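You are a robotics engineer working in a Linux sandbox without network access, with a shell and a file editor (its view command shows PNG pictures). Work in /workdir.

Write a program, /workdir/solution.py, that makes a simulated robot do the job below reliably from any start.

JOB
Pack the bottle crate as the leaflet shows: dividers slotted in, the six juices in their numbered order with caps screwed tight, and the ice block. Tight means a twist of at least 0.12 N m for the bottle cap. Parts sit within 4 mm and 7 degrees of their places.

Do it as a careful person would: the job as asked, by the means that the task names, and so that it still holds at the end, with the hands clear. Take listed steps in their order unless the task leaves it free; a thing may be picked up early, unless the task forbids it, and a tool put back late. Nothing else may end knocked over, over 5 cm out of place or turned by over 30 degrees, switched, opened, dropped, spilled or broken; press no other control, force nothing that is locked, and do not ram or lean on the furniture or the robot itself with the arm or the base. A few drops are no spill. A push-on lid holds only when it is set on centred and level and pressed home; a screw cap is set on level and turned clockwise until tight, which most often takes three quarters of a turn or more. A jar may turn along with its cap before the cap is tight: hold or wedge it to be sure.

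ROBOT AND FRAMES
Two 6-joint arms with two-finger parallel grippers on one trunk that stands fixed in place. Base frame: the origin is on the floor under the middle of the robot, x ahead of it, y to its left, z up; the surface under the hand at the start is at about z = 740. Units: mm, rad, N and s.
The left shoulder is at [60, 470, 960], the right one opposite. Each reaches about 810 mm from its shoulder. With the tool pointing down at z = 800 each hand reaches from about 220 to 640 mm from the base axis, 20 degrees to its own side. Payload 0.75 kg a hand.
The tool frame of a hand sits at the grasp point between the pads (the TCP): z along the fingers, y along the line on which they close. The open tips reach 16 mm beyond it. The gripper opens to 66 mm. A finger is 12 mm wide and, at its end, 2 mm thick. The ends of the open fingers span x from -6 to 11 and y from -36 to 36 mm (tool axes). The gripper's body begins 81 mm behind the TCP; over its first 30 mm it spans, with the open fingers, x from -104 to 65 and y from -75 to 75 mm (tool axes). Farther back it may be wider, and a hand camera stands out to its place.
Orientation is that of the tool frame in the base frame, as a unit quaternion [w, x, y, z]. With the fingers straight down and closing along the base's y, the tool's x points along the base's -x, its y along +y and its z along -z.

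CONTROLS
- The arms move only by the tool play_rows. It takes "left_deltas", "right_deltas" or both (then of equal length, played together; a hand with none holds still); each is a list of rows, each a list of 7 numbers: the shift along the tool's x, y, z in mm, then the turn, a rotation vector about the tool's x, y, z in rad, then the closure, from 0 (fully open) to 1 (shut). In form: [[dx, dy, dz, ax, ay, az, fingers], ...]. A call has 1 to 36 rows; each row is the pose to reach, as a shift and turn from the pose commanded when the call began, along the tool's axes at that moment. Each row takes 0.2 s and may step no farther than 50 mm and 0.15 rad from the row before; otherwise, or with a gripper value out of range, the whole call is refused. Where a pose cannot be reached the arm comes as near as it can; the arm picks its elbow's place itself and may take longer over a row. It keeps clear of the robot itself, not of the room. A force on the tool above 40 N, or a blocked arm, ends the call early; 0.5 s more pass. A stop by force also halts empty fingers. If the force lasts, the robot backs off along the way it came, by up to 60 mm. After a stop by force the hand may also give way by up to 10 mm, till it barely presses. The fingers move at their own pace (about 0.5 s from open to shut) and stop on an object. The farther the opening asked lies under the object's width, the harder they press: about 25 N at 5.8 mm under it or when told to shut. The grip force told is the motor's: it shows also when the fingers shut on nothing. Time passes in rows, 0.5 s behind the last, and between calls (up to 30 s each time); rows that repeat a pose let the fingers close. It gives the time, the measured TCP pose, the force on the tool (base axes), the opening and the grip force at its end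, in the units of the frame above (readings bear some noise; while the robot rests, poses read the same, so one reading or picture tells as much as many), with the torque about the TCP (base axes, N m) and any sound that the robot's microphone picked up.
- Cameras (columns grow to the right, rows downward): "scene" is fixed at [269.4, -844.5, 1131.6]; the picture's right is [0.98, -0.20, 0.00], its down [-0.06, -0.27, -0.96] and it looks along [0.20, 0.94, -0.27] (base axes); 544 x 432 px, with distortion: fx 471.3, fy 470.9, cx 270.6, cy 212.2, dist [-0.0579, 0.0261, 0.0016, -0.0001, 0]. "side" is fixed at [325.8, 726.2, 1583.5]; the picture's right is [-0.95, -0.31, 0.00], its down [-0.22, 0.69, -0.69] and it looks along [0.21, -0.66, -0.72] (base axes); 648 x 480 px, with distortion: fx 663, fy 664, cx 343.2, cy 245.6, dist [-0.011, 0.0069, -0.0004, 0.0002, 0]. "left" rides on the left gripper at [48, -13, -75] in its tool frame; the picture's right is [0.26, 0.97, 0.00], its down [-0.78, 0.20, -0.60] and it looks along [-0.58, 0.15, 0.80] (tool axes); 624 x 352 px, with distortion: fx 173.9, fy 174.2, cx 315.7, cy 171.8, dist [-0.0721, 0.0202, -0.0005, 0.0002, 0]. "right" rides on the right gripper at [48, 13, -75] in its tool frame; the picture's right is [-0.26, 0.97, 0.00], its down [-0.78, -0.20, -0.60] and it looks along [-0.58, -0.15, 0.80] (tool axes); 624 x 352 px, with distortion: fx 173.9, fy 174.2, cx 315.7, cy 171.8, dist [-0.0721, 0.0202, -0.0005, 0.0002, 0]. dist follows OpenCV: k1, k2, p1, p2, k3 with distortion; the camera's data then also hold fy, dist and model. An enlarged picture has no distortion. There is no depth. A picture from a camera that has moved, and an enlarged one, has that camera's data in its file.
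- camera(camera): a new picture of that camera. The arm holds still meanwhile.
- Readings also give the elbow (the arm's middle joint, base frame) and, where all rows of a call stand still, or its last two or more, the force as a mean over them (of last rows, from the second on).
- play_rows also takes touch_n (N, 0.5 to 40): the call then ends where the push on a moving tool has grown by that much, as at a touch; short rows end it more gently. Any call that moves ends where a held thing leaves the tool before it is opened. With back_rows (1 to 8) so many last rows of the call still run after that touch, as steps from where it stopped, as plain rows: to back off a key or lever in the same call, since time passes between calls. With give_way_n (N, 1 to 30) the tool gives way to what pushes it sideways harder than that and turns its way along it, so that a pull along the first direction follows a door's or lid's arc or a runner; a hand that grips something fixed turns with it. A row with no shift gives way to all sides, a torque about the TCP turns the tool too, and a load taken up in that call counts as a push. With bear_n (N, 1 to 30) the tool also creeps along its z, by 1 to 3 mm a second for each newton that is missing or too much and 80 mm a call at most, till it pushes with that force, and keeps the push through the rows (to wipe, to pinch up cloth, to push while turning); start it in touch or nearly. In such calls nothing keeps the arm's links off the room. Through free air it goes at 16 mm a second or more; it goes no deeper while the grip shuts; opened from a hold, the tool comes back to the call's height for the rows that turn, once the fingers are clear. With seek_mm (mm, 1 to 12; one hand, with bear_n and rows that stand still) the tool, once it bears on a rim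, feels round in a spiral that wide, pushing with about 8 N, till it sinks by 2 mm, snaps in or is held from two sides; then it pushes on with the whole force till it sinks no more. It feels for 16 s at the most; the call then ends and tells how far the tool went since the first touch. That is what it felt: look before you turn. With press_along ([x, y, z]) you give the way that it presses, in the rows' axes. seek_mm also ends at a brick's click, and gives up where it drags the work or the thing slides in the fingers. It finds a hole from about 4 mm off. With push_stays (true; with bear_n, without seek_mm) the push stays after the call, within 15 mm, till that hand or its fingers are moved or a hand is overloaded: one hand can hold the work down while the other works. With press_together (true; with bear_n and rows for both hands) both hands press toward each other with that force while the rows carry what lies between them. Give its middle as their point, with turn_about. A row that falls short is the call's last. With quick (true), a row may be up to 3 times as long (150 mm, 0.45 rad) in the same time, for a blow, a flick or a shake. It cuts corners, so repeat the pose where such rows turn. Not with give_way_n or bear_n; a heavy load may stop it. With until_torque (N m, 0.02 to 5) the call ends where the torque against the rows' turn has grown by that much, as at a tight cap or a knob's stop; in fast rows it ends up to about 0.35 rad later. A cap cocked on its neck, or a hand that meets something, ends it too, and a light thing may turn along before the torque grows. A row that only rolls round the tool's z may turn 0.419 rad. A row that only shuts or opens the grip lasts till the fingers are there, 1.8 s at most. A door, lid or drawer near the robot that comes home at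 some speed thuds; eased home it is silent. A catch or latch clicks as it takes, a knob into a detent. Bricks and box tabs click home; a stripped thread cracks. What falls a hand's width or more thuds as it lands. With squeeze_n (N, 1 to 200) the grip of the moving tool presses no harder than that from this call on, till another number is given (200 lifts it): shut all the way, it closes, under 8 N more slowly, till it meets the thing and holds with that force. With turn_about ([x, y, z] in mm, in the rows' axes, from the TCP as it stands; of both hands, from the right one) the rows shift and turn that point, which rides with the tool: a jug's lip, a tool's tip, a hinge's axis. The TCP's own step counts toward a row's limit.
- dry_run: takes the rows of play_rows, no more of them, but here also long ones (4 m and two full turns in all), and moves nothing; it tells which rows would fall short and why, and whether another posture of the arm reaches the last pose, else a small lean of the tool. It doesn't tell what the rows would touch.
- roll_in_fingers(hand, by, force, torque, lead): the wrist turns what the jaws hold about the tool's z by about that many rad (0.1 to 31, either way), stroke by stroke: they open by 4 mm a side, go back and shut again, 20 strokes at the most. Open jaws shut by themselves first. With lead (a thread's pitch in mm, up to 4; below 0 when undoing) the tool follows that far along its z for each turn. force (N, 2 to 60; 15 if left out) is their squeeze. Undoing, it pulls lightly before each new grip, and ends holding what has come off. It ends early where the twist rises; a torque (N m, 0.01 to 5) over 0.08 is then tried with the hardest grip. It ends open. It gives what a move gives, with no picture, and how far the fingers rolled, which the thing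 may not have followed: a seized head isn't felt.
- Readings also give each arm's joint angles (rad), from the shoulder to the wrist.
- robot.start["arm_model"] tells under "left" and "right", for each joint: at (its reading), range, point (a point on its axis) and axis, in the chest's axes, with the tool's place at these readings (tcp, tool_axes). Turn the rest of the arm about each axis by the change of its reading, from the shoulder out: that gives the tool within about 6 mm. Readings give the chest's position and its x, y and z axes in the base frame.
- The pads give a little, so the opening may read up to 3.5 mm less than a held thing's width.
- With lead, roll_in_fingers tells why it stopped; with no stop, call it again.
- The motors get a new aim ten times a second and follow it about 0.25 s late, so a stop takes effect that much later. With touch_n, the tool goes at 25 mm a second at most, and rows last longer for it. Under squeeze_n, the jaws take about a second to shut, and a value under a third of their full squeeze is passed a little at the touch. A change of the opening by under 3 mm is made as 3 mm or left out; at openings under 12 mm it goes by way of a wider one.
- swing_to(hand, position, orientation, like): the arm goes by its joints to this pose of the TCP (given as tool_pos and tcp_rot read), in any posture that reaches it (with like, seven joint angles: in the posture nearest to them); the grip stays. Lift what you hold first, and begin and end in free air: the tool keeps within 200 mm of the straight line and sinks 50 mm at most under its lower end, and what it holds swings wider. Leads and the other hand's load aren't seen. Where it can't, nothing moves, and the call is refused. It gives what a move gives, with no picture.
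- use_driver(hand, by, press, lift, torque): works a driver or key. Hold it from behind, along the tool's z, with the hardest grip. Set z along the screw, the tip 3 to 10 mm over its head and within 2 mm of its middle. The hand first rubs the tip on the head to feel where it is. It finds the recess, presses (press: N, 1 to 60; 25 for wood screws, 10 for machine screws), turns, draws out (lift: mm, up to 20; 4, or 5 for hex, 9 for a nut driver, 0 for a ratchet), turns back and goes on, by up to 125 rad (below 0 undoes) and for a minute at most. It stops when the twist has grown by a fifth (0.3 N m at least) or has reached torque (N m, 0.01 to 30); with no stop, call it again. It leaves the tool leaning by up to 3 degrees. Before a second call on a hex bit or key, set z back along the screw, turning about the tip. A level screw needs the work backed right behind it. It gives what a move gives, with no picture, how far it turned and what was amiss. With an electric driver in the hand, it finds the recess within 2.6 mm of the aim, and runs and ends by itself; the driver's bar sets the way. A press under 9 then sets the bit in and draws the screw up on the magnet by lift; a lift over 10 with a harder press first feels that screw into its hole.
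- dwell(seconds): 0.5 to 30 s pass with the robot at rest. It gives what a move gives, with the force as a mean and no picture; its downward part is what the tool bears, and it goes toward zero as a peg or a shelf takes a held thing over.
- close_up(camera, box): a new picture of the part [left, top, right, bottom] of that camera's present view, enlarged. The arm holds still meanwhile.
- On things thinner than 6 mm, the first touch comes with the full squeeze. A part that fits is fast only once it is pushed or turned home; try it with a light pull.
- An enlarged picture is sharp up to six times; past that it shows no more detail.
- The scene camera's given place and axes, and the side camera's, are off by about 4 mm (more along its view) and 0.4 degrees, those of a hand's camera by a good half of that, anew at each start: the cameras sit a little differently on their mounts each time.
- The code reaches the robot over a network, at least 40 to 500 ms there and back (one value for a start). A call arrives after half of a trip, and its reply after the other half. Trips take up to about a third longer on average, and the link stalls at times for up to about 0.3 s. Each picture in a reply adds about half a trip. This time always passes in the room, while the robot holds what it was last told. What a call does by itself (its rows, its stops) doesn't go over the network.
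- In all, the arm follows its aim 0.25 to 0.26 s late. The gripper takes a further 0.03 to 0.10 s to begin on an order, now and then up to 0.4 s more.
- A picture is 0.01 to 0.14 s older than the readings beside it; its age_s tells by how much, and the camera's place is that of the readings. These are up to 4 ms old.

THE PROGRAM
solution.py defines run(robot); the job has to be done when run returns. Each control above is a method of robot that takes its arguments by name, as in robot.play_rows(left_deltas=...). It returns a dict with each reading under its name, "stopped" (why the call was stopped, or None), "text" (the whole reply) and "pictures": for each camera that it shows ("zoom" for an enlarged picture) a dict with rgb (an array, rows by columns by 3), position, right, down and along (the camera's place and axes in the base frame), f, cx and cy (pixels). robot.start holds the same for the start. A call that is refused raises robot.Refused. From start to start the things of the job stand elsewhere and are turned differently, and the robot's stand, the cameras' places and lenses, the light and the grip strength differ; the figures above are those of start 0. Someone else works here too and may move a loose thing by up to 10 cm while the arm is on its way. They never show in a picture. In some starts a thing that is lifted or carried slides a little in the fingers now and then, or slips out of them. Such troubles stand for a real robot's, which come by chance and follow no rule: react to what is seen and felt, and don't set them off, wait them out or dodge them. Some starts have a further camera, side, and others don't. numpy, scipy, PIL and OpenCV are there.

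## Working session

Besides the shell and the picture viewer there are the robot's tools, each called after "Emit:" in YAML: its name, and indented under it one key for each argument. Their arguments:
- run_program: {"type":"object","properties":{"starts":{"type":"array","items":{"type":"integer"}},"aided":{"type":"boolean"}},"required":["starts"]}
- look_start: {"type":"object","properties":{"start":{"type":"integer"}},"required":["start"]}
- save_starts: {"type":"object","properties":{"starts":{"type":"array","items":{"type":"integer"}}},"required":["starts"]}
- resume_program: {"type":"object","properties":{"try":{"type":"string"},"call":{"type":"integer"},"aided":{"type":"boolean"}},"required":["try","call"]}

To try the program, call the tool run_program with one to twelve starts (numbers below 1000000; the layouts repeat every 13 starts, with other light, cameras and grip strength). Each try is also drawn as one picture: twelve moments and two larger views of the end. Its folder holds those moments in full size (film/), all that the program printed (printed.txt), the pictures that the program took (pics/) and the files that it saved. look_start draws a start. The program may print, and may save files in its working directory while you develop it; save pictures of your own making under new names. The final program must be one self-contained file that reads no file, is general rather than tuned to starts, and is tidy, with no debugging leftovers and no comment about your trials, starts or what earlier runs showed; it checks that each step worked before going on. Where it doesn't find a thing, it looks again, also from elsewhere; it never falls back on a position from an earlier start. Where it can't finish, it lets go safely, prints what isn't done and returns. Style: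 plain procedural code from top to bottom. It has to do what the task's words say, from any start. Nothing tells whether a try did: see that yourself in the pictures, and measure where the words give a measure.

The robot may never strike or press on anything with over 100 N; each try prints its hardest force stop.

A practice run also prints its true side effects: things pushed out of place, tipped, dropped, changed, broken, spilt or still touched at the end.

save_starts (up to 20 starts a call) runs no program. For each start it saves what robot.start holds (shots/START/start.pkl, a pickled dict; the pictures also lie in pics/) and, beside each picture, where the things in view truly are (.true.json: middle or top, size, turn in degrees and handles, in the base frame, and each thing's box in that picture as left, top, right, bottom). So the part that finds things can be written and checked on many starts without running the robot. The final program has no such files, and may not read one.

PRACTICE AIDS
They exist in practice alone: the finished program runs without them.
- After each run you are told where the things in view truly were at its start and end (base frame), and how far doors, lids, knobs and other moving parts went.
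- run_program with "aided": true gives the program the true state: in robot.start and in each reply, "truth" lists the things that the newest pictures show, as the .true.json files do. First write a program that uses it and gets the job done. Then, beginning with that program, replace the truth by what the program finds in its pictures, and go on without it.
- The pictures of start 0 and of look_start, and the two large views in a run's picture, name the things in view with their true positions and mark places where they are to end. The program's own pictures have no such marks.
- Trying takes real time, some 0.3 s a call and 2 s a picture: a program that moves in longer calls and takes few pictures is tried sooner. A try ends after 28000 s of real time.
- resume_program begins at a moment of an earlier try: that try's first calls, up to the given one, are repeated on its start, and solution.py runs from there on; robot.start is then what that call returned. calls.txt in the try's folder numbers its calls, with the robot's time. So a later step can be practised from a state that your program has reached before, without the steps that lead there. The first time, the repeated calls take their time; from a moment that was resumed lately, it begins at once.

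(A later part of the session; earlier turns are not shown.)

```bash
cd /workdir && cat src/pa_look.py src/pb_grip.py
```

```text
# ---------------------------------------------------------------- looking closely
# A close look places things as the looking hand sees them, so that hand's own errors drop out.

NEARLY_STANDING = (6, 6, 3, 0.01, 0.01, 0.1)
GOOD = {"crate": 0.6, "rack": 0.45, "long": 0.5, "short": 0.5, "bottle": 0.5, "cap": 0.6, "ice": 0.6}


class Moved(Trouble):
    """A thing is not where it was last seen."""


class Dropped(Moved):
    """A thing has left the fingers."""


def put_down(name, T):
    """Note a thing's pose; what sits in it or on it goes along."""
    world[name]["T"] = T
    for other in world.values():
        if other.get("base") == name:
            put_down(other["name"], T @ other["seat"])


def best_fit(views, thing, guesses, others, schedules=((12, 9, 6, 4, 3, 2.5), (5, 4, 3, 2.5))):
    """The best of the fits from several guesses; the views stay as they are."""
    best = None
    for T in guesses:
        for reaches in schedules:
            trial = dict(thing, T=T)
            fit([dict(view) for view in views], [trial], others, reaches)
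            if best is None or trial["score"] > best["score"]:
                best = trial
            if best["score"] > 0.93:
                return best
    return best


def fixed_view(hand, points, margin):
    view = dict(zoom_on(hand, points, margin), slack=FIXED)
    gradients(view)
    return view


def held_things():
    for hand, arm in arms.items():
        if arm["held"]:
            world[arm["held"]]["T"] = tool(hand) @ inv(arm["grip"])
    return [world[arm["held"]] for arm in arms.values() if arm["held"]]


def in_the_way(name):
    return others_than(name) + held_things()


def refind(view, name, radius=10.0):
    """A standing thing near its last place, as this view shows it; None if it is not there."""
    start, others = level(world[name]["T"], TABLE + FLOOR * ("base" in world[name])), in_the_way(name)
    thing = dict(world[name], T=start, slack=NEARLY_STANDING)
    turns = [0] if thing["kind"] == "cap" else [-6, 0, 6] if thing["kind"] == "bottle" else [-3, 0, 3]
    fits = [best_fit([view], thing, [T], others) for T in [start] + sweep([view], thing, radius, np.radians(turns), others, 1.0, 3, 2)]
    found = max(fits, key=lambda f: f["score"] - 2 * norm(f["T"][:3, 3] - start[:3, 3]) / max(f["count"], 30) * (name == "crate"))
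    if name != "crate" or found["score"] < 0.85 or found["count"] < 100:  #DBG
        trace("refind", name, view["hand"], found["T"], found["score"], found["count"], "moved", found["T"][:3, 3] - thing["T"][:3, 3], truth_error(found))  #DBG
        show("refind " + name, [view], [found], others)  #DBG
    if found["score"] < GOOD[thing["kind"]]:
        return None
    return found if name == "crate" else dict(found, T=level(found["T"], found["T"][2, 3]))


def look_at(hand, name):
    """Check from where the hand is that the thing still stands in its place."""
    found = refind(fixed_view(hand, corners(world[name]), 18), name)
    if found:
        put_down(name, found["T"])
    return found is not None


def view_poses(hand, point, distances, leans):
    """Free poses from which the hand's camera sees the point."""
    outward = math.atan2(*(point - SHOULDER[hand])[1::-1])
    things, fingers = in_the_way(None), finger_balls(OPENING)
    for distance in distances:
        for lean in leans:
            for turn in (0, -0.4, 0.4, -0.8, 0.8, -1.2, 1.2):
                T = looking_at(hand, point, outward + turn, lean, distance)
                q = inverse(hand, T, REACH - 5)
                if q is not None and q[4] > 0.35 and clearance(hand, q, fingers, things) > 25 and arm_balls(hand, q, fingers)[:, 2].min() > TABLE + 110:
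                    yield T, q


def sight_of(hand, q, points):
    """The share of the points that the hand's camera would see at these joint angles."""
    T = camera_pose(hand, q)
    view = dict(rgb=np.empty((216, 384, 0)), f=174.0, c=np.array([192.0, 172.0]), T=T,
                hands=[(inv(arms[hand]["mount"]), finger_blocks(OPENING)), hand_blocks(OTHER[hand], T)])
    return unhidden(view, points, in_the_way(None)).mean()


def watch(hand, points):
    """Bring this hand to where it sees the points and the crate from the side while the other hand works there."""
    busy = coarse_arm(OTHER[hand], joints(OTHER[hand]))
    busy = np.vstack([busy, busy - (0, 0, 70, 0), np.append(apply(tool(OTHER[hand]), (0, 0, -115)), 125)])
    outline_of_crate = apply(world["crate"]["T"], SHARP_EDGES["crate"][::6, :3])
    middle = (2 * points.mean(0) + world["crate"]["T"][:3, 3]) / 3

    def worth(q):
        return (sight_of(hand, q, points) * min(1.0, 5 * sight_of(hand, q, outline_of_crate)) ** 2
                - 2 * (gap_between_arms(coarse_arm(hand, q), busy) < 25))

    if width(hand) < OPENING - 3:
        set_fingers(hand, OPENING)
    ranked = sorted(((worth(q), T) for T, q in view_poses(hand, middle, (290, 350, 410), (1.05, 0.85))), key=lambda item: -item[0])
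    near = norm(camera_pose(hand, joints(hand))[:3, 3] - middle) < 450 and tilt_of(tool(hand)) < PI - 0.7
    if near and worth(joints(hand)) > 0.75 * max([0.1] + [share for share, _ in ranked[:1]]):
        return True
    for share, T in ranked[:6]:
        path = share > 0.05 and find_way(hand, joints(hand), T, finger_balls(OPENING), in_the_way(None))
        if path and all(gap_between_arms(coarse_arm(hand, q), busy) > 10 for q in path[1:]):
            travel(hand, T, polite=False)
            return True
    return False


def look_into_crate(hand, points):
    """This hand's view of the points and the crate and, where it can be had, the other hand's."""
    watched = watch(OTHER[hand], points)
    views = [fixed_view(hand, np.vstack([points, corners(world["crate"])[1::2]]), 10)]
    own = refind(views[0], "crate")
    if own:
        put_down("crate", own["T"])
    if watched:
        side = fixed_view(OTHER[hand], np.vstack([points, corners(world["crate"])]), 10)
        seen = refind(side, "crate")
        if seen and seen["count"] * seen["score"] > 65:
            views.append(dict(side, T=world["crate"]["T"] @ inv(seen["T"]) @ side["T"], slack=(2, 2, 2, 0.005, 0.005, 0.005)))
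    if not own and len(views) < 2:
        raise Moved("crate")
    return views


def fit_held(hand, views):
    """The held thing as the views show it, allowing for some sliding in the fingers."""
    held, hold = dict(world[arms[hand]["held"]], slack=LOOSE), views[0]["T"] @ inv(arms[hand]["mount"])
    slips = [(0, 0, 0, 0, 0, 0), (0, 0, 5, 0, 0, 0), (0, 0, -5, 0, 0, 0), (4, 0, 0, 0, 0, 0), (-4, 0, 0, 0, 0, 0), (0, 0, 0, 0, 0.09, 0), (0, 0, 0, 0, -0.09, 0)]
    guesses = [hold @ nudge(inv(arms[hand]["grip"]), np.array(step), np.array([FINGER_X, 0, PAD])) for step in slips]
    free = best_fit(views, held, guesses, others_than())
    if held["kind"] != "cap":
        return free
    untilted = best_fit(views, dict(held, slack=(2, 2, 2, 0.001, 0.001, 0.01)), guesses[:5], others_than())
    return free if free["score"] > untilted["score"] + 0.15 else untilted


def fit_standing(views, name, turns=(0.0,)):
    """A bottle that stands on the crate's floor, as the views show it."""
    seat = upright(*CELLS[BOTTLES.index(name) + 1], FLOOR)
    guesses = [world["crate"]["T"] @ seat @ upright(0, 0, 0, turn) for turn in turns]
    return best_fit(views, dict(world[name], slack=(2, 2, 0.5, 0.01, 0.01, 0.1)), guesses, in_the_way(name), ((6, 5, 4, 3, 2.5),))


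def refine_together(views, things):
    """Fit the things and the crate to all views at once; notes where the crate is."""
    crate = dict(world["crate"], slack=(2, 2, 1, 0.005, 0.005, 0.02))
    fit(views, [crate] + things, in_the_way(None), (4, 3, 2.5, 2.5))
    put_down("crate", crate["T"])
    show("fit " + things[0]["name"], views, [crate] + things, in_the_way(None))  #DBG


def measure_held(hand, over_crate=False, bottle=None):
    """See how the thing sits in the fingers and where the crate, and a bottle in it, lie under it."""
    arm = arms[hand]
    if width(hand) < 0.5 * THICKNESS[world[arm["held"]]["kind"]] - 1:
        raise Dropped(arm["held"])
    points = apply(held_things()[0]["T"], THING_BALLS[held_things()[0]["kind"]][::3, :3])
    if bottle:
        points = np.vstack([points, apply(world[bottle]["T"], NECK_TOP[::2, :3])])
    views = look_into_crate(hand, points) if over_crate else [fixed_view(hand, points, 10)]
    things = [fit_held(hand, views)] + ([fit_standing(views, bottle)] if bottle else [])
    if over_crate:
        refine_together(views, things)
    held, hold = things[0], views[0]["T"] @ inv(arm["mount"])
    trace("held", held["name"], [round(t["score"], 2) for t in things], len(views), "in hand", (inv(hold) @ held["T"] @ arm["grip"])[:3, 3],  #DBG
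          rotvec(inv(hold) @ held["T"] @ arm["grip"]) / DEG, *[truth_error(t) for t in things])  #DBG
    if held["score"] < 0.8 * GOOD[held["kind"]]:
        keep("held", (views, things, in_the_way(None), hold))  #DBG
        return False
    arm["grip"] = inv(held["T"]) @ hold
    if bottle and things[1]["score"] > 0.8 * GOOD["bottle"]:
        world[bottle].update(T=things[1]["T"], seat=inv(world["crate"]["T"]) @ things[1]["T"])
    return True


# ---------------------------------------------------------------- choosing grips
# A grip is the tool's pose in the thing's frame. The fingers come at it "askew" only where
# the arm can't do better; the thing then turns to fit as they shut.

THICKNESS = {"bottle": 27.0, "cap": 33.0, "ice": 22.0, "long": 4.0, "short": 4.0, "crate": 8.0, "rack": 17.0}
SPARE = {"bottle": 22.0, "cap": 16.0, "ice": 20.0, "long": 16.0, "short": 16.0, "crate": 18.0, "rack": 12.0}
BACK_OFF = 65.0
LIFT = 30.0
LEANS = np.radians([0, 12, 24, 35, 45, 54])


def pinch(point, heading, lean, aside=FINGER_X):
    return tool_at(point, heading, lean) @ shift(-aside, 0, -PAD)


def new_grip(kind, T, cost, askew=None):
    return dict(T=T, approach=T if askew is None else askew, cost=cost, opening=THICKNESS[kind] + SPARE[kind] if askew is None else OPENING)


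def edge_grips(kind, frame, places, z):
    """Grips on the top edge of a plate that stands along the frame's x."""
    return [new_grip(kind, frame @ pinch((x, 0, z - 2 * lean), heading, s * lean), lean + lean ** 2 + abs(x) / 150 + 0.3 * (s < 0))
            for x in places for heading in (0, PI) for lean in LEANS for s in ((1, -1) if lean else (1,))]


def round_grips(kind, tips, ahead, aside):
    """Grips from all sides that have the lowest corner of the fingertips at this height."""
    return [new_grip(kind, pose(rot_z(heading)) @ pinch((ahead * math.sin(lean), 0, tips + 6 * math.cos(lean) + 8 * math.sin(lean)), 0, lean,
                                                      FINGER_X if lean else aside), lean + lean ** 2)
            for heading in np.radians(np.arange(0, 360, 15)) for lean in LEANS]


GRIPS = {"bottle": round_grips("bottle", 110.5, 4.0, FINGER_X), "cap": round_grips("cap", 3.0, 2.0, 1.2),
         "long": edge_grips("long", np.eye(4), (0, -50, 50), 48), "short": edge_grips("short", np.eye(4), (0, -28, 28), 48),
         "ice": edge_grips("ice", np.eye(4), (0, -20, 20), 79),
         "crate": [grip for frame, places in ((shift(0, -58, 0), (-72, -16, 40)), (shift(0, 58, 0), (-72, -16, 40)),
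                                              (upright(-102, 0, 0, PI / 2), (-28, 28)), (upright(102, 0, 0, PI / 2), (-25, 0, 25)))
                   for grip in edge_grips("crate", frame, places, 52)],
         "rack": [grip for y in (-36, 36) for grip in edge_grips("rack", shift(0, y, 0), (0, -30, 30), 16)]}
GRIPS["ice"] += [new_grip("ice", pinch((x, 0, 74), heading, lean), 1 + lean + 2 * abs(skew), pinch((x, 0, 74), heading + skew, lean))
                 for x in (0, -20, 20) for heading in (0, PI) for lean in LEANS[2:] for skew in np.radians([-40, -27, -14, 14, 27, 40])]


def lean_of(T):
    return PI - tilt_of(T)


def raised(T, height):
    return shift(0, 0, height) @ T


def backed(T, distance=BACK_OFF):
    return T @ shift(0, 0, -distance)


def strain(hand, poses):
    """How awkward these tool poses are for the arm; None if it can't take one of them."""
    worst = 0.0
    for T in poses:
        q = inverse(hand, T, REACH - 3)
        if q is None:
            return None
        worst = max(worst, max(0.75 - q[2], 0) + max(0.6 - q[4], 0) + 0.1 * abs(q[5]) + 0.5 * max(abs(q[5]) - 2.2, 0) + 0.1 * abs(q[3]))
    return worst


def coming_to(hand, T, opening, back=BACK_OFF):
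    """Balls that cover the arm while it comes to T along its fingers."""
    fingers = finger_balls(opening)
    return np.vstack([arm_balls(hand, inverse(hand, backed(T, d), np.inf), fingers) for d in (0, 8, 20, back)])


def is_loose(thing):
    return thing["kind"] in ("cap", "bottle", "ice") and not thing.get("base") and not thing.get("waiting")


def obstacles(balls, things, gap):
    """The things that the balls come too near, the tall ones first; None if one of them can't be set aside."""
    near = sorted((thing for thing in things if gap_to_things(balls, [thing], gap) < gap), key=lambda thing: -HEIGHT[thing["kind"]])
    return [thing["name"] for thing in near] if all(map(is_loose, near)) else None


def crowding(balls, things):
    """The cost of the narrowest gap round the balls, and the things to be set aside first; None if there is no room."""
    near = obstacles(balls, things, 2.5)
    if near is None or gap_to_room(balls) < 2.5:
        return None
    gap = min(gap_to_things(balls, [thing for thing in things if thing["name"] not in near], 8.0), gap_to_room(balls))
    return 0.06 * (8 - gap) + 0.03 * max(15 - gap_to_clutter(balls), 0) + 2.0 * len(near), near


def best_first(options, examine):
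    """Options in the order of their cost, where examine adds a cost that is slow to tell, or None to drop one."""
    heap = [(option["cost"], i, False) for i, option in enumerate(options)]
    heapq.heapify(heap)
    while heap:
        cost, i, examined = heapq.heappop(heap)
        extra = None if examined else examine(options[i])
        if examined:
            yield dict(options[i], cost=cost)
        elif extra is not None:
            heapq.heappush(heap, (cost + extra, i, True))


def plan_move(name, goals, rise, max_lean=1.0, max_drop=0.0, hands=SIDE):
    """Hand, grip and goal for taking a thing to one of the goals from so high above it; None if there are none."""
    thing, others, options, starts = world[name], others_than(name), [], {}
    kind = thing["kind"]
    for hand in hands:
        for i, grip in enumerate(GRIPS[kind]):
            T = thing["T"] @ grip["approach"]
            first = strain(hand, (T, backed(T), raised(T, LIFT))) if lean_of(grip["T"]) <= max_lean else None
            for goal in goals if first is not None else ():
                G = goal @ grip["T"]
                second = strain(hand, (G, raised(G, rise), backed(G, 45)))
                if second is not None:
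                    turn = abs(wrap(yaw_of(goal) - yaw_of(thing["T"])))
                    options.append(dict(name=name, hand=hand, grip=grip, key=(hand, i), goal=goal, cost=grip["cost"] + first + second + 0.05 * turn))

    def examine(option):
        hand, grip = option["hand"], option["grip"]
        if option["key"] not in starts:
            balls = coming_to(hand, thing["T"] @ grip["approach"], grip["opening"])
            starts[option["key"]] = balls, crowding(balls, others + [dict(thing, waiting=True)])
        balls, first = starts[option["key"]]
        for drop in np.arange(0, max_drop + 1, 3.0) if first else ():
            at_goal = coming_to(hand, raised(option["goal"] @ grip["T"], drop), THICKNESS[kind] + (6 if drop else 10), 45)
            second = crowding(at_goal, others)
            if second:
                option.update(drop=drop, obstacles=first[1] + second[1], balls=np.vstack([balls, at_goal]))
                return first[0] + second[0] + 0.02 * drop
        return None

    for option in itertools.islice(best_first(options, examine), 12):
        hand, grip = option["hand"], option["grip"]
        lifted = inverse(hand, raised(thing["T"] @ grip["approach"], LIFT))
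        if find_way(hand, lifted, raised(option["goal"] @ grip["T"], rise), loaded_fingers(THICKNESS[kind], kind, grip["T"]),
                    others_than(name, *option["obstacles"])):
            trace("plan", name, hand, "lean", lean_of(grip["T"]) / DEG, "cost", option["cost"], "drop", option["drop"], option["goal"], option["obstacles"])  #DBG
            return option
    return None
```

```bash
cd /workdir && cat src/p1_base.py src/p2_shapes.py
```

```text
"""Pack the juice crate: dividers, bottles, caps and ice block, in the leaflet's order.

Lengths are in mm, angles in rad, poses are 4 x 4 matrices in the base frame.
"""
import heapq
import itertools
import math

import cv2
import numpy as np
from scipy.spatial import cKDTree
from scipy.spatial.distance import cdist
from scipy.spatial.transform import Rotation

cv2.setNumThreads(1)


class Trouble(Exception):
    """A step did not work out."""


# ---------------------------------------------------------------- geometry

PI = math.pi
DEG = PI / 180


def rot_y(a):
    c, s = math.cos(a), math.sin(a)
    return np.array([[c, 0, s], [0, 1, 0], [-s, 0, c]])


def rot_z(a):
    c, s = math.cos(a), math.sin(a)
    return np.array([[c, -s, 0], [s, c, 0], [0, 0, 1]])


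def rot(vector):
    return cv2.Rodrigues(np.asarray(vector, float))[0]


def rotvec(R):
    v = np.array([R[2, 1] - R[1, 2], R[0, 2] - R[2, 0], R[1, 0] - R[0, 1]]) / 2
    s, c = math.sqrt(v @ v), (R[0, 0] + R[1, 1] + R[2, 2] - 1) / 2
    if c < -0.9:
        return Rotation.from_matrix(R[:3, :3]).as_rotvec()
    return v if s < 1e-9 else v * (math.atan2(s, c) / s)


def pose(R=None, p=(0, 0, 0)):
    T = np.eye(4)
    T[:3, 3] = p
    if R is not None:
        T[:3, :3] = R
    return T


def shift(x, y, z):
    return pose(None, (x, y, z))


def upright(x, y, z, yaw=0.0):
    return pose(rot_z(yaw), (x, y, z))


def inv(T):
    return pose(T[:3, :3].T, -T[:3, :3].T @ T[:3, 3])


def apply(T, P):
    return np.dot(P, T[:3, :3].T) + T[:3, 3]


def nudge(T, step, pivot):
    """T turned by step[3:] about the pivot and shifted by step[:3]."""
    R = rot(step[3:])
    return pose(R, pivot + step[:3] - R @ pivot) @ T


def between(A, B, f):
    return pose(A[:3, :3] @ rot(f * rotvec(A[:3, :3].T @ B[:3, :3])), A[:3, 3] + f * (B[:3, 3] - A[:3, 3]))


def norm(v):
    return math.sqrt(np.dot(v, v))


def cross(a, b):
    return a[..., [1, 2, 0]] * b[..., [2, 0, 1]] - a[..., [2, 0, 1]] * b[..., [1, 2, 0]]


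def wrap(a, period=2 * PI):
    return (a + period / 2) % period - period / 2


def yaw_of(T):
    return math.atan2(T[1, 0] - T[0, 1], T[0, 0] + T[1, 1])


def tilt_of(T):
    return math.acos(max(-1.0, min(1.0, T[2, 2])))


def angle_between(A, B):
    return norm(rotvec(A[:3, :3].T @ B[:3, :3]))


def tool_at(p, heading=0.0, lean=0.0):
    """A tool that points down and leans its fingers toward the heading, its camera behind them."""
    return pose(rot_z(heading) @ rot_y(PI - lean), p)


# ---------------------------------------------------------------- the arms' kinematics

SIDE = {"left": 1.0, "right": -1.0}
OTHER = {"left": "right", "right": "left"}
SHOULDER = {hand: np.array([60.0, 470.0 * s, 960.0]) for hand, s in SIDE.items()}
UPPER, BEND, FORE, WRIST = 305.85, 0.19595, 300.0, 199.7
Q_LOW = np.array([-2.9, -1.7, 0.1, -2.6, 0.25, -2.9])
Q_HIGH = np.array([2.9, 1.19, 3.0, 2.6, 2.12, 2.9])
REACH = 599.0
OPENING = 66.0
TIP, PAD = 16.0, 10.0


def chain(hand, q):
    """Tool pose, elbow and wrist at the six joint angles."""
    s = -SIDE[hand]
    waist = rot_z(s * q[0])
    elbow = SHOULDER[hand] + waist @ rot_y(q[1] + BEND)[:, 2] * UPPER
    fore = waist @ rot_y(q[1] + q[2])
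    wrist = elbow + fore[:, 2] * FORE
    R = fore @ rot_z(s * q[3]) @ rot_y(q[4]) @ rot_z(s * q[5])
    return pose(R, wrist + R[:, 2] * WRIST), elbow, wrist


def forward(hand, q):
    return chain(hand, q)[0]


def inverse(hand, T, reach=REACH):
    """Joint angles for a tool pose, with the wrist bent downward; None if there are none."""
    s = -SIDE[hand]
    d = T[:3, 3] - T[:3, 2] * WRIST - SHOULDER[hand]
    out = math.hypot(d[0], d[1])
    span = math.hypot(out, d[2])
    if span > reach or out < 130:
        return None
    heading = math.atan2(d[1], d[0])
    bend = math.acos(min(1.0, (span ** 2 - UPPER ** 2 - FORE ** 2) / (2 * UPPER * FORE)))
    upper = math.atan2(out, d[2]) - math.atan2(FORE * math.sin(bend), UPPER + FORE * math.cos(bend))
    M = (rot_z(heading) @ rot_y(upper + bend)).T @ T[:3, :3]
    q = np.array([s * heading, upper - BEND, bend + BEND, s * math.atan2(M[1, 2], M[0, 2]),
                  math.acos(max(-1.0, min(1.0, M[2, 2]))), s * math.atan2(M[2, 1], -M[2, 0])])
    return q if reach > REACH or ((q > Q_LOW).all() and (q < Q_HIGH).all()) else None


# ---------------------------------------------------------------- the things' shapes
# Each thing's frame lies in the middle of its foot, z up. The crate has its ice
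# compartment toward +x and its label toward -y.

TABLE = 740.0
FLOOR = 6.0
CELLS = {n + 1: (-72.0 + 56 * (n % 3), -28.0 + 56 * (n // 3)) for n in range(6)}
SEATS = {"long": [upright(-16, 0, FLOOR)],
         "short": [upright(-44, 0, FLOOR, PI / 2), upright(12, 0, FLOOR, PI / 2)],
         "ice": [upright(85, 0, FLOOR, PI / 2)]}
RACK_SLOTS = {"short a": -36.0, "short b": 0.0, "long": 36.0}
HALF_LENGTH = {"long": 81.5, "short": 53.5, "ice": 50.0}
HEIGHT = {"crate": 66.0, "long": 58.0, "short": 58.0, "bottle": 128.0, "cap": 16.0, "ice": 88.0, "rack": 22.0}
CAP_RADIUS = 16.5
NECK_RADIUS = 13.3


def block(x0, x1, y0, y1, z0, z1):
    return [[x0, y0, z0], [x1, y1, z1]]


def centred(hx, hy, z0, z1):
    return block(-hx, hx, -hy, hy, z0, z1)


RAILS = [block(-50, 50, y + s * 5.5 - 3, y + s * 5.5 + 3, 6, 22) for y in RACK_SLOTS.values() for s in (-1, 1)]
SOLIDS = {kind: np.array(blocks, float) for kind, blocks in {
    "crate": [block(-106, 106, -62, -54, 0, 66), block(-106, 106, 54, 62, 0, 66), block(-106, -98, -62, 62, 0, 66),
              block(98, 106, -62, 62, 0, 66), block(66, 72, -62, 62, 0, 66), centred(106, 62, 0, FLOOR)],
    "rack": [centred(60.3, 53.2, 0, 6)] + RAILS,
    "long": [centred(81.5, 2, 0, 58)],
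    "short": [centred(53.5, 2, 0, 58)],
    "ice": [centred(49, 10, 0, 87)],
    "bottle": [centred(23.3, 15, 0, 89), centred(15, 23.3, 0, 89), centred(20.3, 20.3, 0, 89), centred(15, 15, 88, 96),
               centred(11.8, 5, 88, 128), centred(5, 11.8, 88, 128), centred(9, 9, 88, 128)],
    "cap": [centred(15, 6.3, 0, 16), centred(6.3, 15, 0, 16), centred(11.5, 11.5, 0, 16)],
}.items()}
EXTENT = {kind: norm(blocks[:, 1].max(0) - blocks[:, 0].min(0)) / 2 for kind, blocks in SOLIDS.items()}

# Slices of a finger: from z, to z, half width, inner face, outer face (beyond the half opening).
FINGER = [(8, 16, 7.5, 0, 5.5), (0, 8, 10, 0.8, 9), (-12, 0, 14, 1.6, 15), (-28, -12, 19.5, 2.8, 21),
          (-60, -28, 28, 4.4, 28), (-78, -60, 22, 7, 28)]
FINGER_X = 3.0
HAND_BODY = np.array([block(-25, 25, -75, 75, -100, -75), block(-112, 35, -24, 24, -140, -95), block(40, 64, -25, 25, -95, -70),
                      block(-34, 34, -34, 34, -230, -95)], float)


def finger_blocks(width):
    return np.array([block(FINGER_X - hx, FINGER_X + hx, *sorted((s * (width / 2 + a), s * (width / 2 + b))), z0, z1)
                     for z0, z1, hx, a, b in FINGER for s in (-1, 1)])


def segment(a, b, step=3.0):
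    """Points along a straight edge, each followed by the edge's direction."""
    a, b = np.array(a, float), np.array(b, float)
    n = max(1, int(norm(b - a) / step))
    return np.hstack([a + (np.arange(n)[:, None] + 0.5) / n * (b - a), np.ones((n, 1)) * (b - a) / norm(b - a)])


def finger_edges():
    """The outline of the open fingers as their own camera sees it."""
    parts = []
    for s in (-1, 1):
        far, near = np.array([-1.88, s * 33.26, TIP]), np.array([8.55, s * 33.26, TIP])
        far_edge, near_edge = np.array([-0.322, s * 0.08, -1]), np.array([0.193, s * 0.468, -1])
        parts += [segment(far + 3 * far_edge, far + 22 * far_edge, 0.7), segment(near + near_edge, near + 22 * near_edge, 0.7),
                  segment(0.85 * far + 0.15 * near, 0.1 * far + 0.9 * near, 0.4)]
    return np.vstack(parts)


def outline(half, radius, z, step=2.5):
    """Points round a level square with rounded corners (a circle if half == radius)."""
    core, parts = half - radius, []
    n = max(2, int(radius * PI / 2 / step))
    for k in range(4):
        a = (np.arange(n) + 0.5) / n * PI / 2
        arc = np.c_[core + radius * np.cos(a), core + radius * np.sin(a), np.full(n, z), -np.sin(a), np.cos(a), np.zeros(n)]
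        part = np.vstack([arc, segment((half, -core, z), (half, core, z), step)]) if core else arc
        parts.append((part.reshape(-1, 3) @ rot_z(k * PI / 2).T).reshape(-1, 6))
    return np.vstack(parts)


def facing(edge, eye, rise=0.0):
    """The part of an outline whose wall, sloping inward by rise, is turned to the eye."""
    normal = np.c_[edge[:, 4], -edge[:, 3], np.full(len(edge), rise)]
    sight = eye - edge[:, :3]
    return edge[(normal * sight).sum(1) > 0.06 * np.linalg.norm(sight, axis=1)]


def rounded_silhouette(a, b, radius, eye, outward=(), step=2.5):
    """Where the eye's rays graze a cylinder from a to b, on the side given by the outward directions."""
    a, b = np.array(a, float), np.array(b, float)
    axis = (b - a) / norm(b - a)
    to_eye = eye - a - axis * ((eye - a) @ axis)
    if norm(to_eye) < 1.05 * radius:
        return []
    u, c = to_eye / norm(to_eye), radius / norm(to_eye)
    normals = [c * u + s * math.sqrt(1 - c * c) * cross(axis, u) for s in (-1, 1)]
    return [segment(a + radius * n, b + radius * n, step) for n in normals if all(n @ o >= 0 for o in outward)]


def box_edges(lo, hi, step=3.0, margin=2.0):
    parts = []
    for i in range(3):
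        if hi[i] - lo[i] > 3 * margin:
            for u in (lo, hi):
                for v in (lo, hi):
                    a = np.zeros(3)
                    a[(i + 1) % 3], a[(i + 2) % 3] = u[(i + 1) % 3], v[(i + 2) % 3]
                    parts.append(segment(a + np.eye(3)[i] * (lo[i] + margin), a + np.eye(3)[i] * (hi[i] - margin), step))
    return parts


def plate_edges(kind):
    h, parts = HALF_LENGTH[kind], []
    slots, z0, z1 = ((-28, 28), 30, 54) if kind == "long" else ((0,), 4, 28)
    stops = [-h] + list(slots) + [h]
    broken = [(a + 5, b - 5) for a, b in zip(stops, stops[1:])]
    for y in (-2, 2):
        parts += [segment((a, y, 58), (b, y, 58)) for a, b in (broken if kind == "long" else [(4 - h, h - 4)])]
        parts += [segment((a, y, 0), (b, y, 0)) for a, b in (broken if kind == "short" else [(4 - h, h - 4)])]
        parts += [segment((x, y, 4), (x, y, 54), 2.0) for x in (-h, h)]
    return parts


def crate_edges():
    parts = box_edges((-106, -62, 0), (106, 62, 66))
    parts += [segment((-96, y, 66), (96, y, 66)) for y in (-54, 54)]
    return parts + [segment((x, -52, 66), (x, 52, 66)) for x in (-98, 66, 72, 98)]


def rack_edges():
    parts = box_edges((-60.3, -53.2, 0), (60.3, 53.2, 6))
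    return parts + [segment((lo[0] + 2, y, 22), (hi[0] - 2, y, 22), 5.0) for lo, hi in RAILS for y in (lo[1], hi[1])]


SHARP_EDGES = {"crate": np.vstack(crate_edges()), "rack": np.vstack(rack_edges()),
               "long": np.vstack(plate_edges("long")), "short": np.vstack(plate_edges("short"))}
BODY_CORNER = 10.0
BOTTLE_RINGS = [(outline(23.4, BODY_CORNER, 1.0), 0.0), (outline(24.1, BODY_CORNER, 47.6), 0.0), (outline(24.1, BODY_CORNER, 85.7), 0.0),
                (outline(15.3, 15.3, 104.3), 0.5)]
SHOULDER_RING, NECK_TOP = outline(23.4, BODY_CORNER, 90.0), outline(12.9, 12.9, 127.8, 1.5)
CAP_TOP, CAP_FOOT = outline(16.4, 16.4, 15.7, 1.5), outline(16.5, 16.5, 0.2, 1.5)
ICE_ROUND = 5.0


def edges_of(kind, eye):
    """Edge points of a thing as seen from the eye, both in the thing's frame."""
    if kind in SHARP_EDGES:
        return SHARP_EDGES[kind]
    if kind == "cap":
        return np.vstack([CAP_TOP, facing(CAP_FOOT, eye)] + rounded_silhouette((0, 0, 1), (0, 0, 15), CAP_RADIUS, eye, (), 1.5))
    if kind == "bottle":
        parts = [NECK_TOP, facing(SHOULDER_RING * (1, 1, 1, -1, -1, 1), eye, 0.0)] + [facing(ring, eye, rise) for ring, rise in BOTTLE_RINGS]
        parts += rounded_silhouette((0, 0, 108), (0, 0, 126), NECK_RADIUS, eye)
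        c = 23.5 - BODY_CORNER
        for x in (-1, 1):
            for y in (-1, 1):
                parts += rounded_silhouette((c * x, c * y, 5), (c * x, c * y, 88), BODY_CORNER, eye, ((x, 0, 0), (0, y, 0)))
        return np.vstack(parts)
    half, middle, axes, parts = np.array([50, 11, 44]) - ICE_ROUND, np.array([0, 0, 44]), np.eye(3), []
    for i in range(3):
        for s in (-1, 1):
            for t in (-1, 1):
                u, v = s * axes[(i + 1) % 3], t * axes[(i + 2) % 3]
                a = middle + (u + v) * half
                parts += rounded_silhouette(a - axes[i] * half, a + axes[i] * half, ICE_ROUND, eye, (u, v), 2.0)
    return np.vstack(parts)
```

```bash
cd /workdir && cat dev/harness.py dev/t7.py dev/t8.py dev/t5.py build.py s.sh o.sh
```

```text
# ================= development harness
import pickle as _pk, time as _tm, traceback as _tb, os as _os, json as _js
np.set_printoptions(precision=1, suppress=True, linewidth=200)
_out = open('out.txt', 'w')
_S = dict(n=0, truth=None, pics=0)
def _fmt(a):
    if isinstance(a, float): return '%.2f' % a
    if isinstance(a, np.ndarray) and a.shape == (4, 4): return '<%.1f %.1f %.1f y%.1f t%.1f>' % (*a[:3, 3], yaw_of(a) / DEG, min(tilt_of(a), PI - tilt_of(a)) / DEG)
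    return str(a)
def trace(*a):
    print('#%d t%.0f c%.0f' % (_S['n'], link.get('now', {}).get('t', 0), _tm.process_time()), *[_fmt(x) for x in a], file=_out, flush=True)
class _Proxy:
    def __init__(s, r): s._r = r; s.start = r.start; s.Refused = r.Refused
    def __getattr__(s, k):
        f = getattr(s._r, k)
        def g(**kw):
            _S['n'] += 1
            r = f(**kw)
            if r.get('truth'): _S['truth'] = r['truth']
            if r.get('stopped'): trace('STOPPED', k, r['stopped'])
            for key in r:
                if 'sound' in key: trace('SOUND', r[key])
            return r
        return g
def checkpoint(tag):
    _pk.dump(dict(arms=arms, world=world, link={k: v for k, v in link.items() if k not in ('robot', 'now', 'views', 'lenses')}), open('state_%d.pkl' % _S['n'], 'wb'))
    trace('CHECKPOINT', tag)
def restore(robot, path):
    d = _pk.load(open(path, 'rb')); arms.update(d['arms']); [a.setdefault('evidence', np.tile([[10.0, 0, 10], [0, 10, 10]], (6, 1, 1))) for a in arms.values()]; world.clear(); world.update(d['world']); link.update(d['link']); link.update(robot=robot, now=robot.start)
    _S['n'] = int(path.split('_')[-1][:-4])
    link['lenses'] = _pk.load(open('/workdir/shots/%d/start.pkl' % (int(path.split('_start')[1].split('/')[0]) % 20), 'rb'))['pictures']
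def draw(view, things, others=()):
    img = (255 * (view['rgb'] / 255.) ** 0.7).astype(np.uint8)
    oo = [t for t in things if t['kind'] in SOLIDS] + [o for o in others if all(o.get('name') != t.get('name') for t in things)]
    for t in things:
        e = seen_edges(view, t, oo)
        if len(e):
            for x, y in project_edges(view, t['T'], e)[2].round().astype(int): img[y, x] = (0, 255, 0) if t['kind'] in ('crate', 'rack', 'cap') else (255, 0, 255)
    return img
def show(tag, views, things, others=()):
    _S['pics'] += 1
    ims = [draw(v, things, others) for v in views]; h = max(i.shape[0] for i in ims)
    cv2.imwrite('o%03d_%d_%s.jpg' % (_S['pics'], _S['n'], tag.replace(' ', '')), np.hstack([np.pad(i, ((0, h - i.shape[0]), (0, 0), (0, 0))) for i in ims])[..., ::-1], [1, 92])
def keep(tag, obj):
    def slim(o):
        if isinstance(o, dict): return {k: slim(v) for k, v in o.items() if k not in ('gradients', 'colours') and not isinstance(k, tuple)}
        if isinstance(o, (list, tuple)): return type(o)(slim(v) for v in o)
        return o
    _pk.dump(slim(obj), open('k_%d_%s.pkl' % (_S['n'], tag.replace(' ', '')), 'wb'))
_KIND = {'bottle crate': 'crate', 'long divider': 'long', 'short divider': 'short', 'ice block': 'ice', 'juice bottle': 'bottle', 'bottle cap': 'cap'}
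def truth_error(thing):
    L = _S['truth'] or []
    L = [t for t in (L['things'] if isinstance(L, dict) else L) if _KIND.get(t['name']) == thing['kind']]
    if not L: return ''
    c = apply(thing['T'], (0, 0, HEIGHT[thing['kind']] / 2)); t = min(L, key=lambda t: norm(c - t['centre']))
    return 'TRUE %s y%s t%s err %s %.1f' % (t['centre'], t['yaw'], t['tilt'], c - t['centre'], wrap(yaw_of(thing['T']) / DEG - t['yaw'], 90 if thing['kind'] == 'bottle' else 180))
_REC = []
def record(*a):
    import sys
    _REC.append((_S['n'], [sys._getframe(k).f_code.co_name for k in (2, 3, 4)], arms[a[0]]['held'], link['now'][a[0] + '_contact_force']) + a)
_run = run
def run(robot):
    robot = _Proxy(robot); _S['truth'] = robot.start.get('truth')
    try:
        dev_run(robot)
    except Exception:
        trace('EXC', _tb.format_exc()); print('EXC', _tb.format_exc()[-300:])
    trace('END'); _pk.dump(_REC, open('rec.pkl', 'wb'))
def dev_run(robot): _run(robot)
START=int(_os.getcwd().split('_start')[1])
def resume(robot, run, call): restore(robot, '/workdir/runs/%s_start%d/state_%d.pkl' % (run, START, call))
def dev_run(robot):
    resume(robot,'021',{2:441,4:379}[START])
    def screw(plan,bottle):
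        hand=plan['hand']; pick(plan)
        above = tool_for(hand, raised(plan["goal"], 30))
        turn = -ROLL + SIDE[hand] * inverse(hand, above)[5]
        seat=shift(0,0,CAP_ON); rng=np.random.default_rng(1)
        for b in ['bottle 3','bottle 6','bottle 2']:
          travel(hand, tool_for(hand, level(world[b]['T'],746+149)@upright(0,0,0,yaw_of(plan['goal'])-yaw_of(world[b]['T'])-turn+0)))
          for dx,dy in [(0,0),(2,0),(-2,0),(0,2),(0,-2)]:
            line_up(hand,b,raised(seat,22),2.5)
            world[b]['T']=shift(dx,dy,0)@world[b]['T']
            ok=hook_over(hand,b)
            robot.camera(camera=hand)
            c=[t for t in _S['truth'] if t['name']=='bottle cap' and t['centre'][2]>800]
            trace('RESULT',b,dx,dy,ok,[(t['centre'],t['tilt']) for t in c])
            world[b]['T']=shift(-dx,-dy,0)@world[b]['T']
            twist(hand,-0.15);lower(hand,b,raised(seat,22),8);twist(hand,0.15)
        raise Trouble('done')
    globals()['screw_on']=screw
    cap_next_bottle()
def dev_run(robot):
    resume(robot,'021',{2:441,4:379}[START])
    def screw(plan,bottle):
        hand=plan['hand']; pick(plan)
        above = tool_for(hand, raised(plan["goal"], 30))
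        turn = -ROLL + SIDE[hand] * inverse(hand, above)[5]
        seat=shift(0,0,CAP_ON); b='bottle 3'
        travel(hand, tool_for(hand, level(world[b]['T'],746+149)@upright(0,0,0,yaw_of(plan['goal'])-yaw_of(world[b]['T'])-turn+0)))
        line_up(hand,b,raised(seat,22),2.5)
        _f=follow; k=[0]
        def stepwise(h,path,free=True):
            if free: return _f(h,path,free)
            for i in range(0,len(path),4):
                _f(h,path[i:i+4],False)
                v=zoom_on(OTHER[h],apply(world[b]['T'],ring(30,(105,150))),5); cv2.imwrite('look%d.png'%k[0],v['rgb'][...,::-1]); k[0]+=1
                c=[t for t in _S['truth'] if t['name']=='bottle cap' and t['centre'][2]>800]+[t for t in _S['truth'] if t['name']=='juice bottle' and t['centre'][1]<-75]
                want=forward(h,path[i+3]); cap=want@inv(arms[h]['grip'])
                trace('STEP',tool(h)[:3,3]-want[:3,3],rotvec(tool(h)@inv(want))/DEG,'cap wanted',apply(cap,(0,0,8)),[(t['centre'],t['tilt']) for t in c],link['now'][h+'_contact_force'])
        globals()['follow']=stepwise
        trace('STEP y',tool(hand)[:3,1],world[b]['T'],inv(arms[hand]['grip'])[:3,3])
        hook_over(hand,b)
        raise Trouble('done')
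    globals()['screw_on']=screw
    cap_next_bottle()
def dev_run(robot):
    resume(robot,'021',{2:441,4:379}[START])
    pack_crate()
    for hand in SIDE: travel(hand, resting_pose(hand))
import glob,sys,re
src=''.join(open(f).read() for f in sorted(glob.glob('/workdir/src/p*.py')))
if len(sys.argv)>1 and sys.argv[1]=='final':
    src=''.join(l for l in src.splitlines(True) if '#DBG' not in l)
else:
    src+=open('/workdir/dev/harness.py').read()
    if len(sys.argv)>1: src+=open(sys.argv[1]).read()
compile(src,'solution.py','exec')
open('/workdir/solution.py','w').write(src);print(len(src.splitlines()),'lines')
#!/bin/bash
# usage: s.sh run 'pattern' [width]
grep -E "$2" /workdir/runs/$1/out.txt | sed -E 's/^#([0-9]+) t[0-9]+ c[0-9]+/\1/; s/\.0([],])/\1/g; s/\. / /g; s/\.\]/]/g; s/TRUE /T/g; s/,//g; s/ +/ /g; s/\[ /[/g; s/([ [-])0\./\1./g' | cut -c1-${3:-200}
#!/bin/bash
# usage: o.sh run [grep -v pattern]
grep -vE "${2:-XXXX}" /workdir/runs/$1/out.txt | sed -E 's/\.0,/,/g;s/\.0]/]/g;s/ +/ /g;s/\[ /[/g;s/ c[0-9]+ / /' | cut -c1-${3:-200}
```

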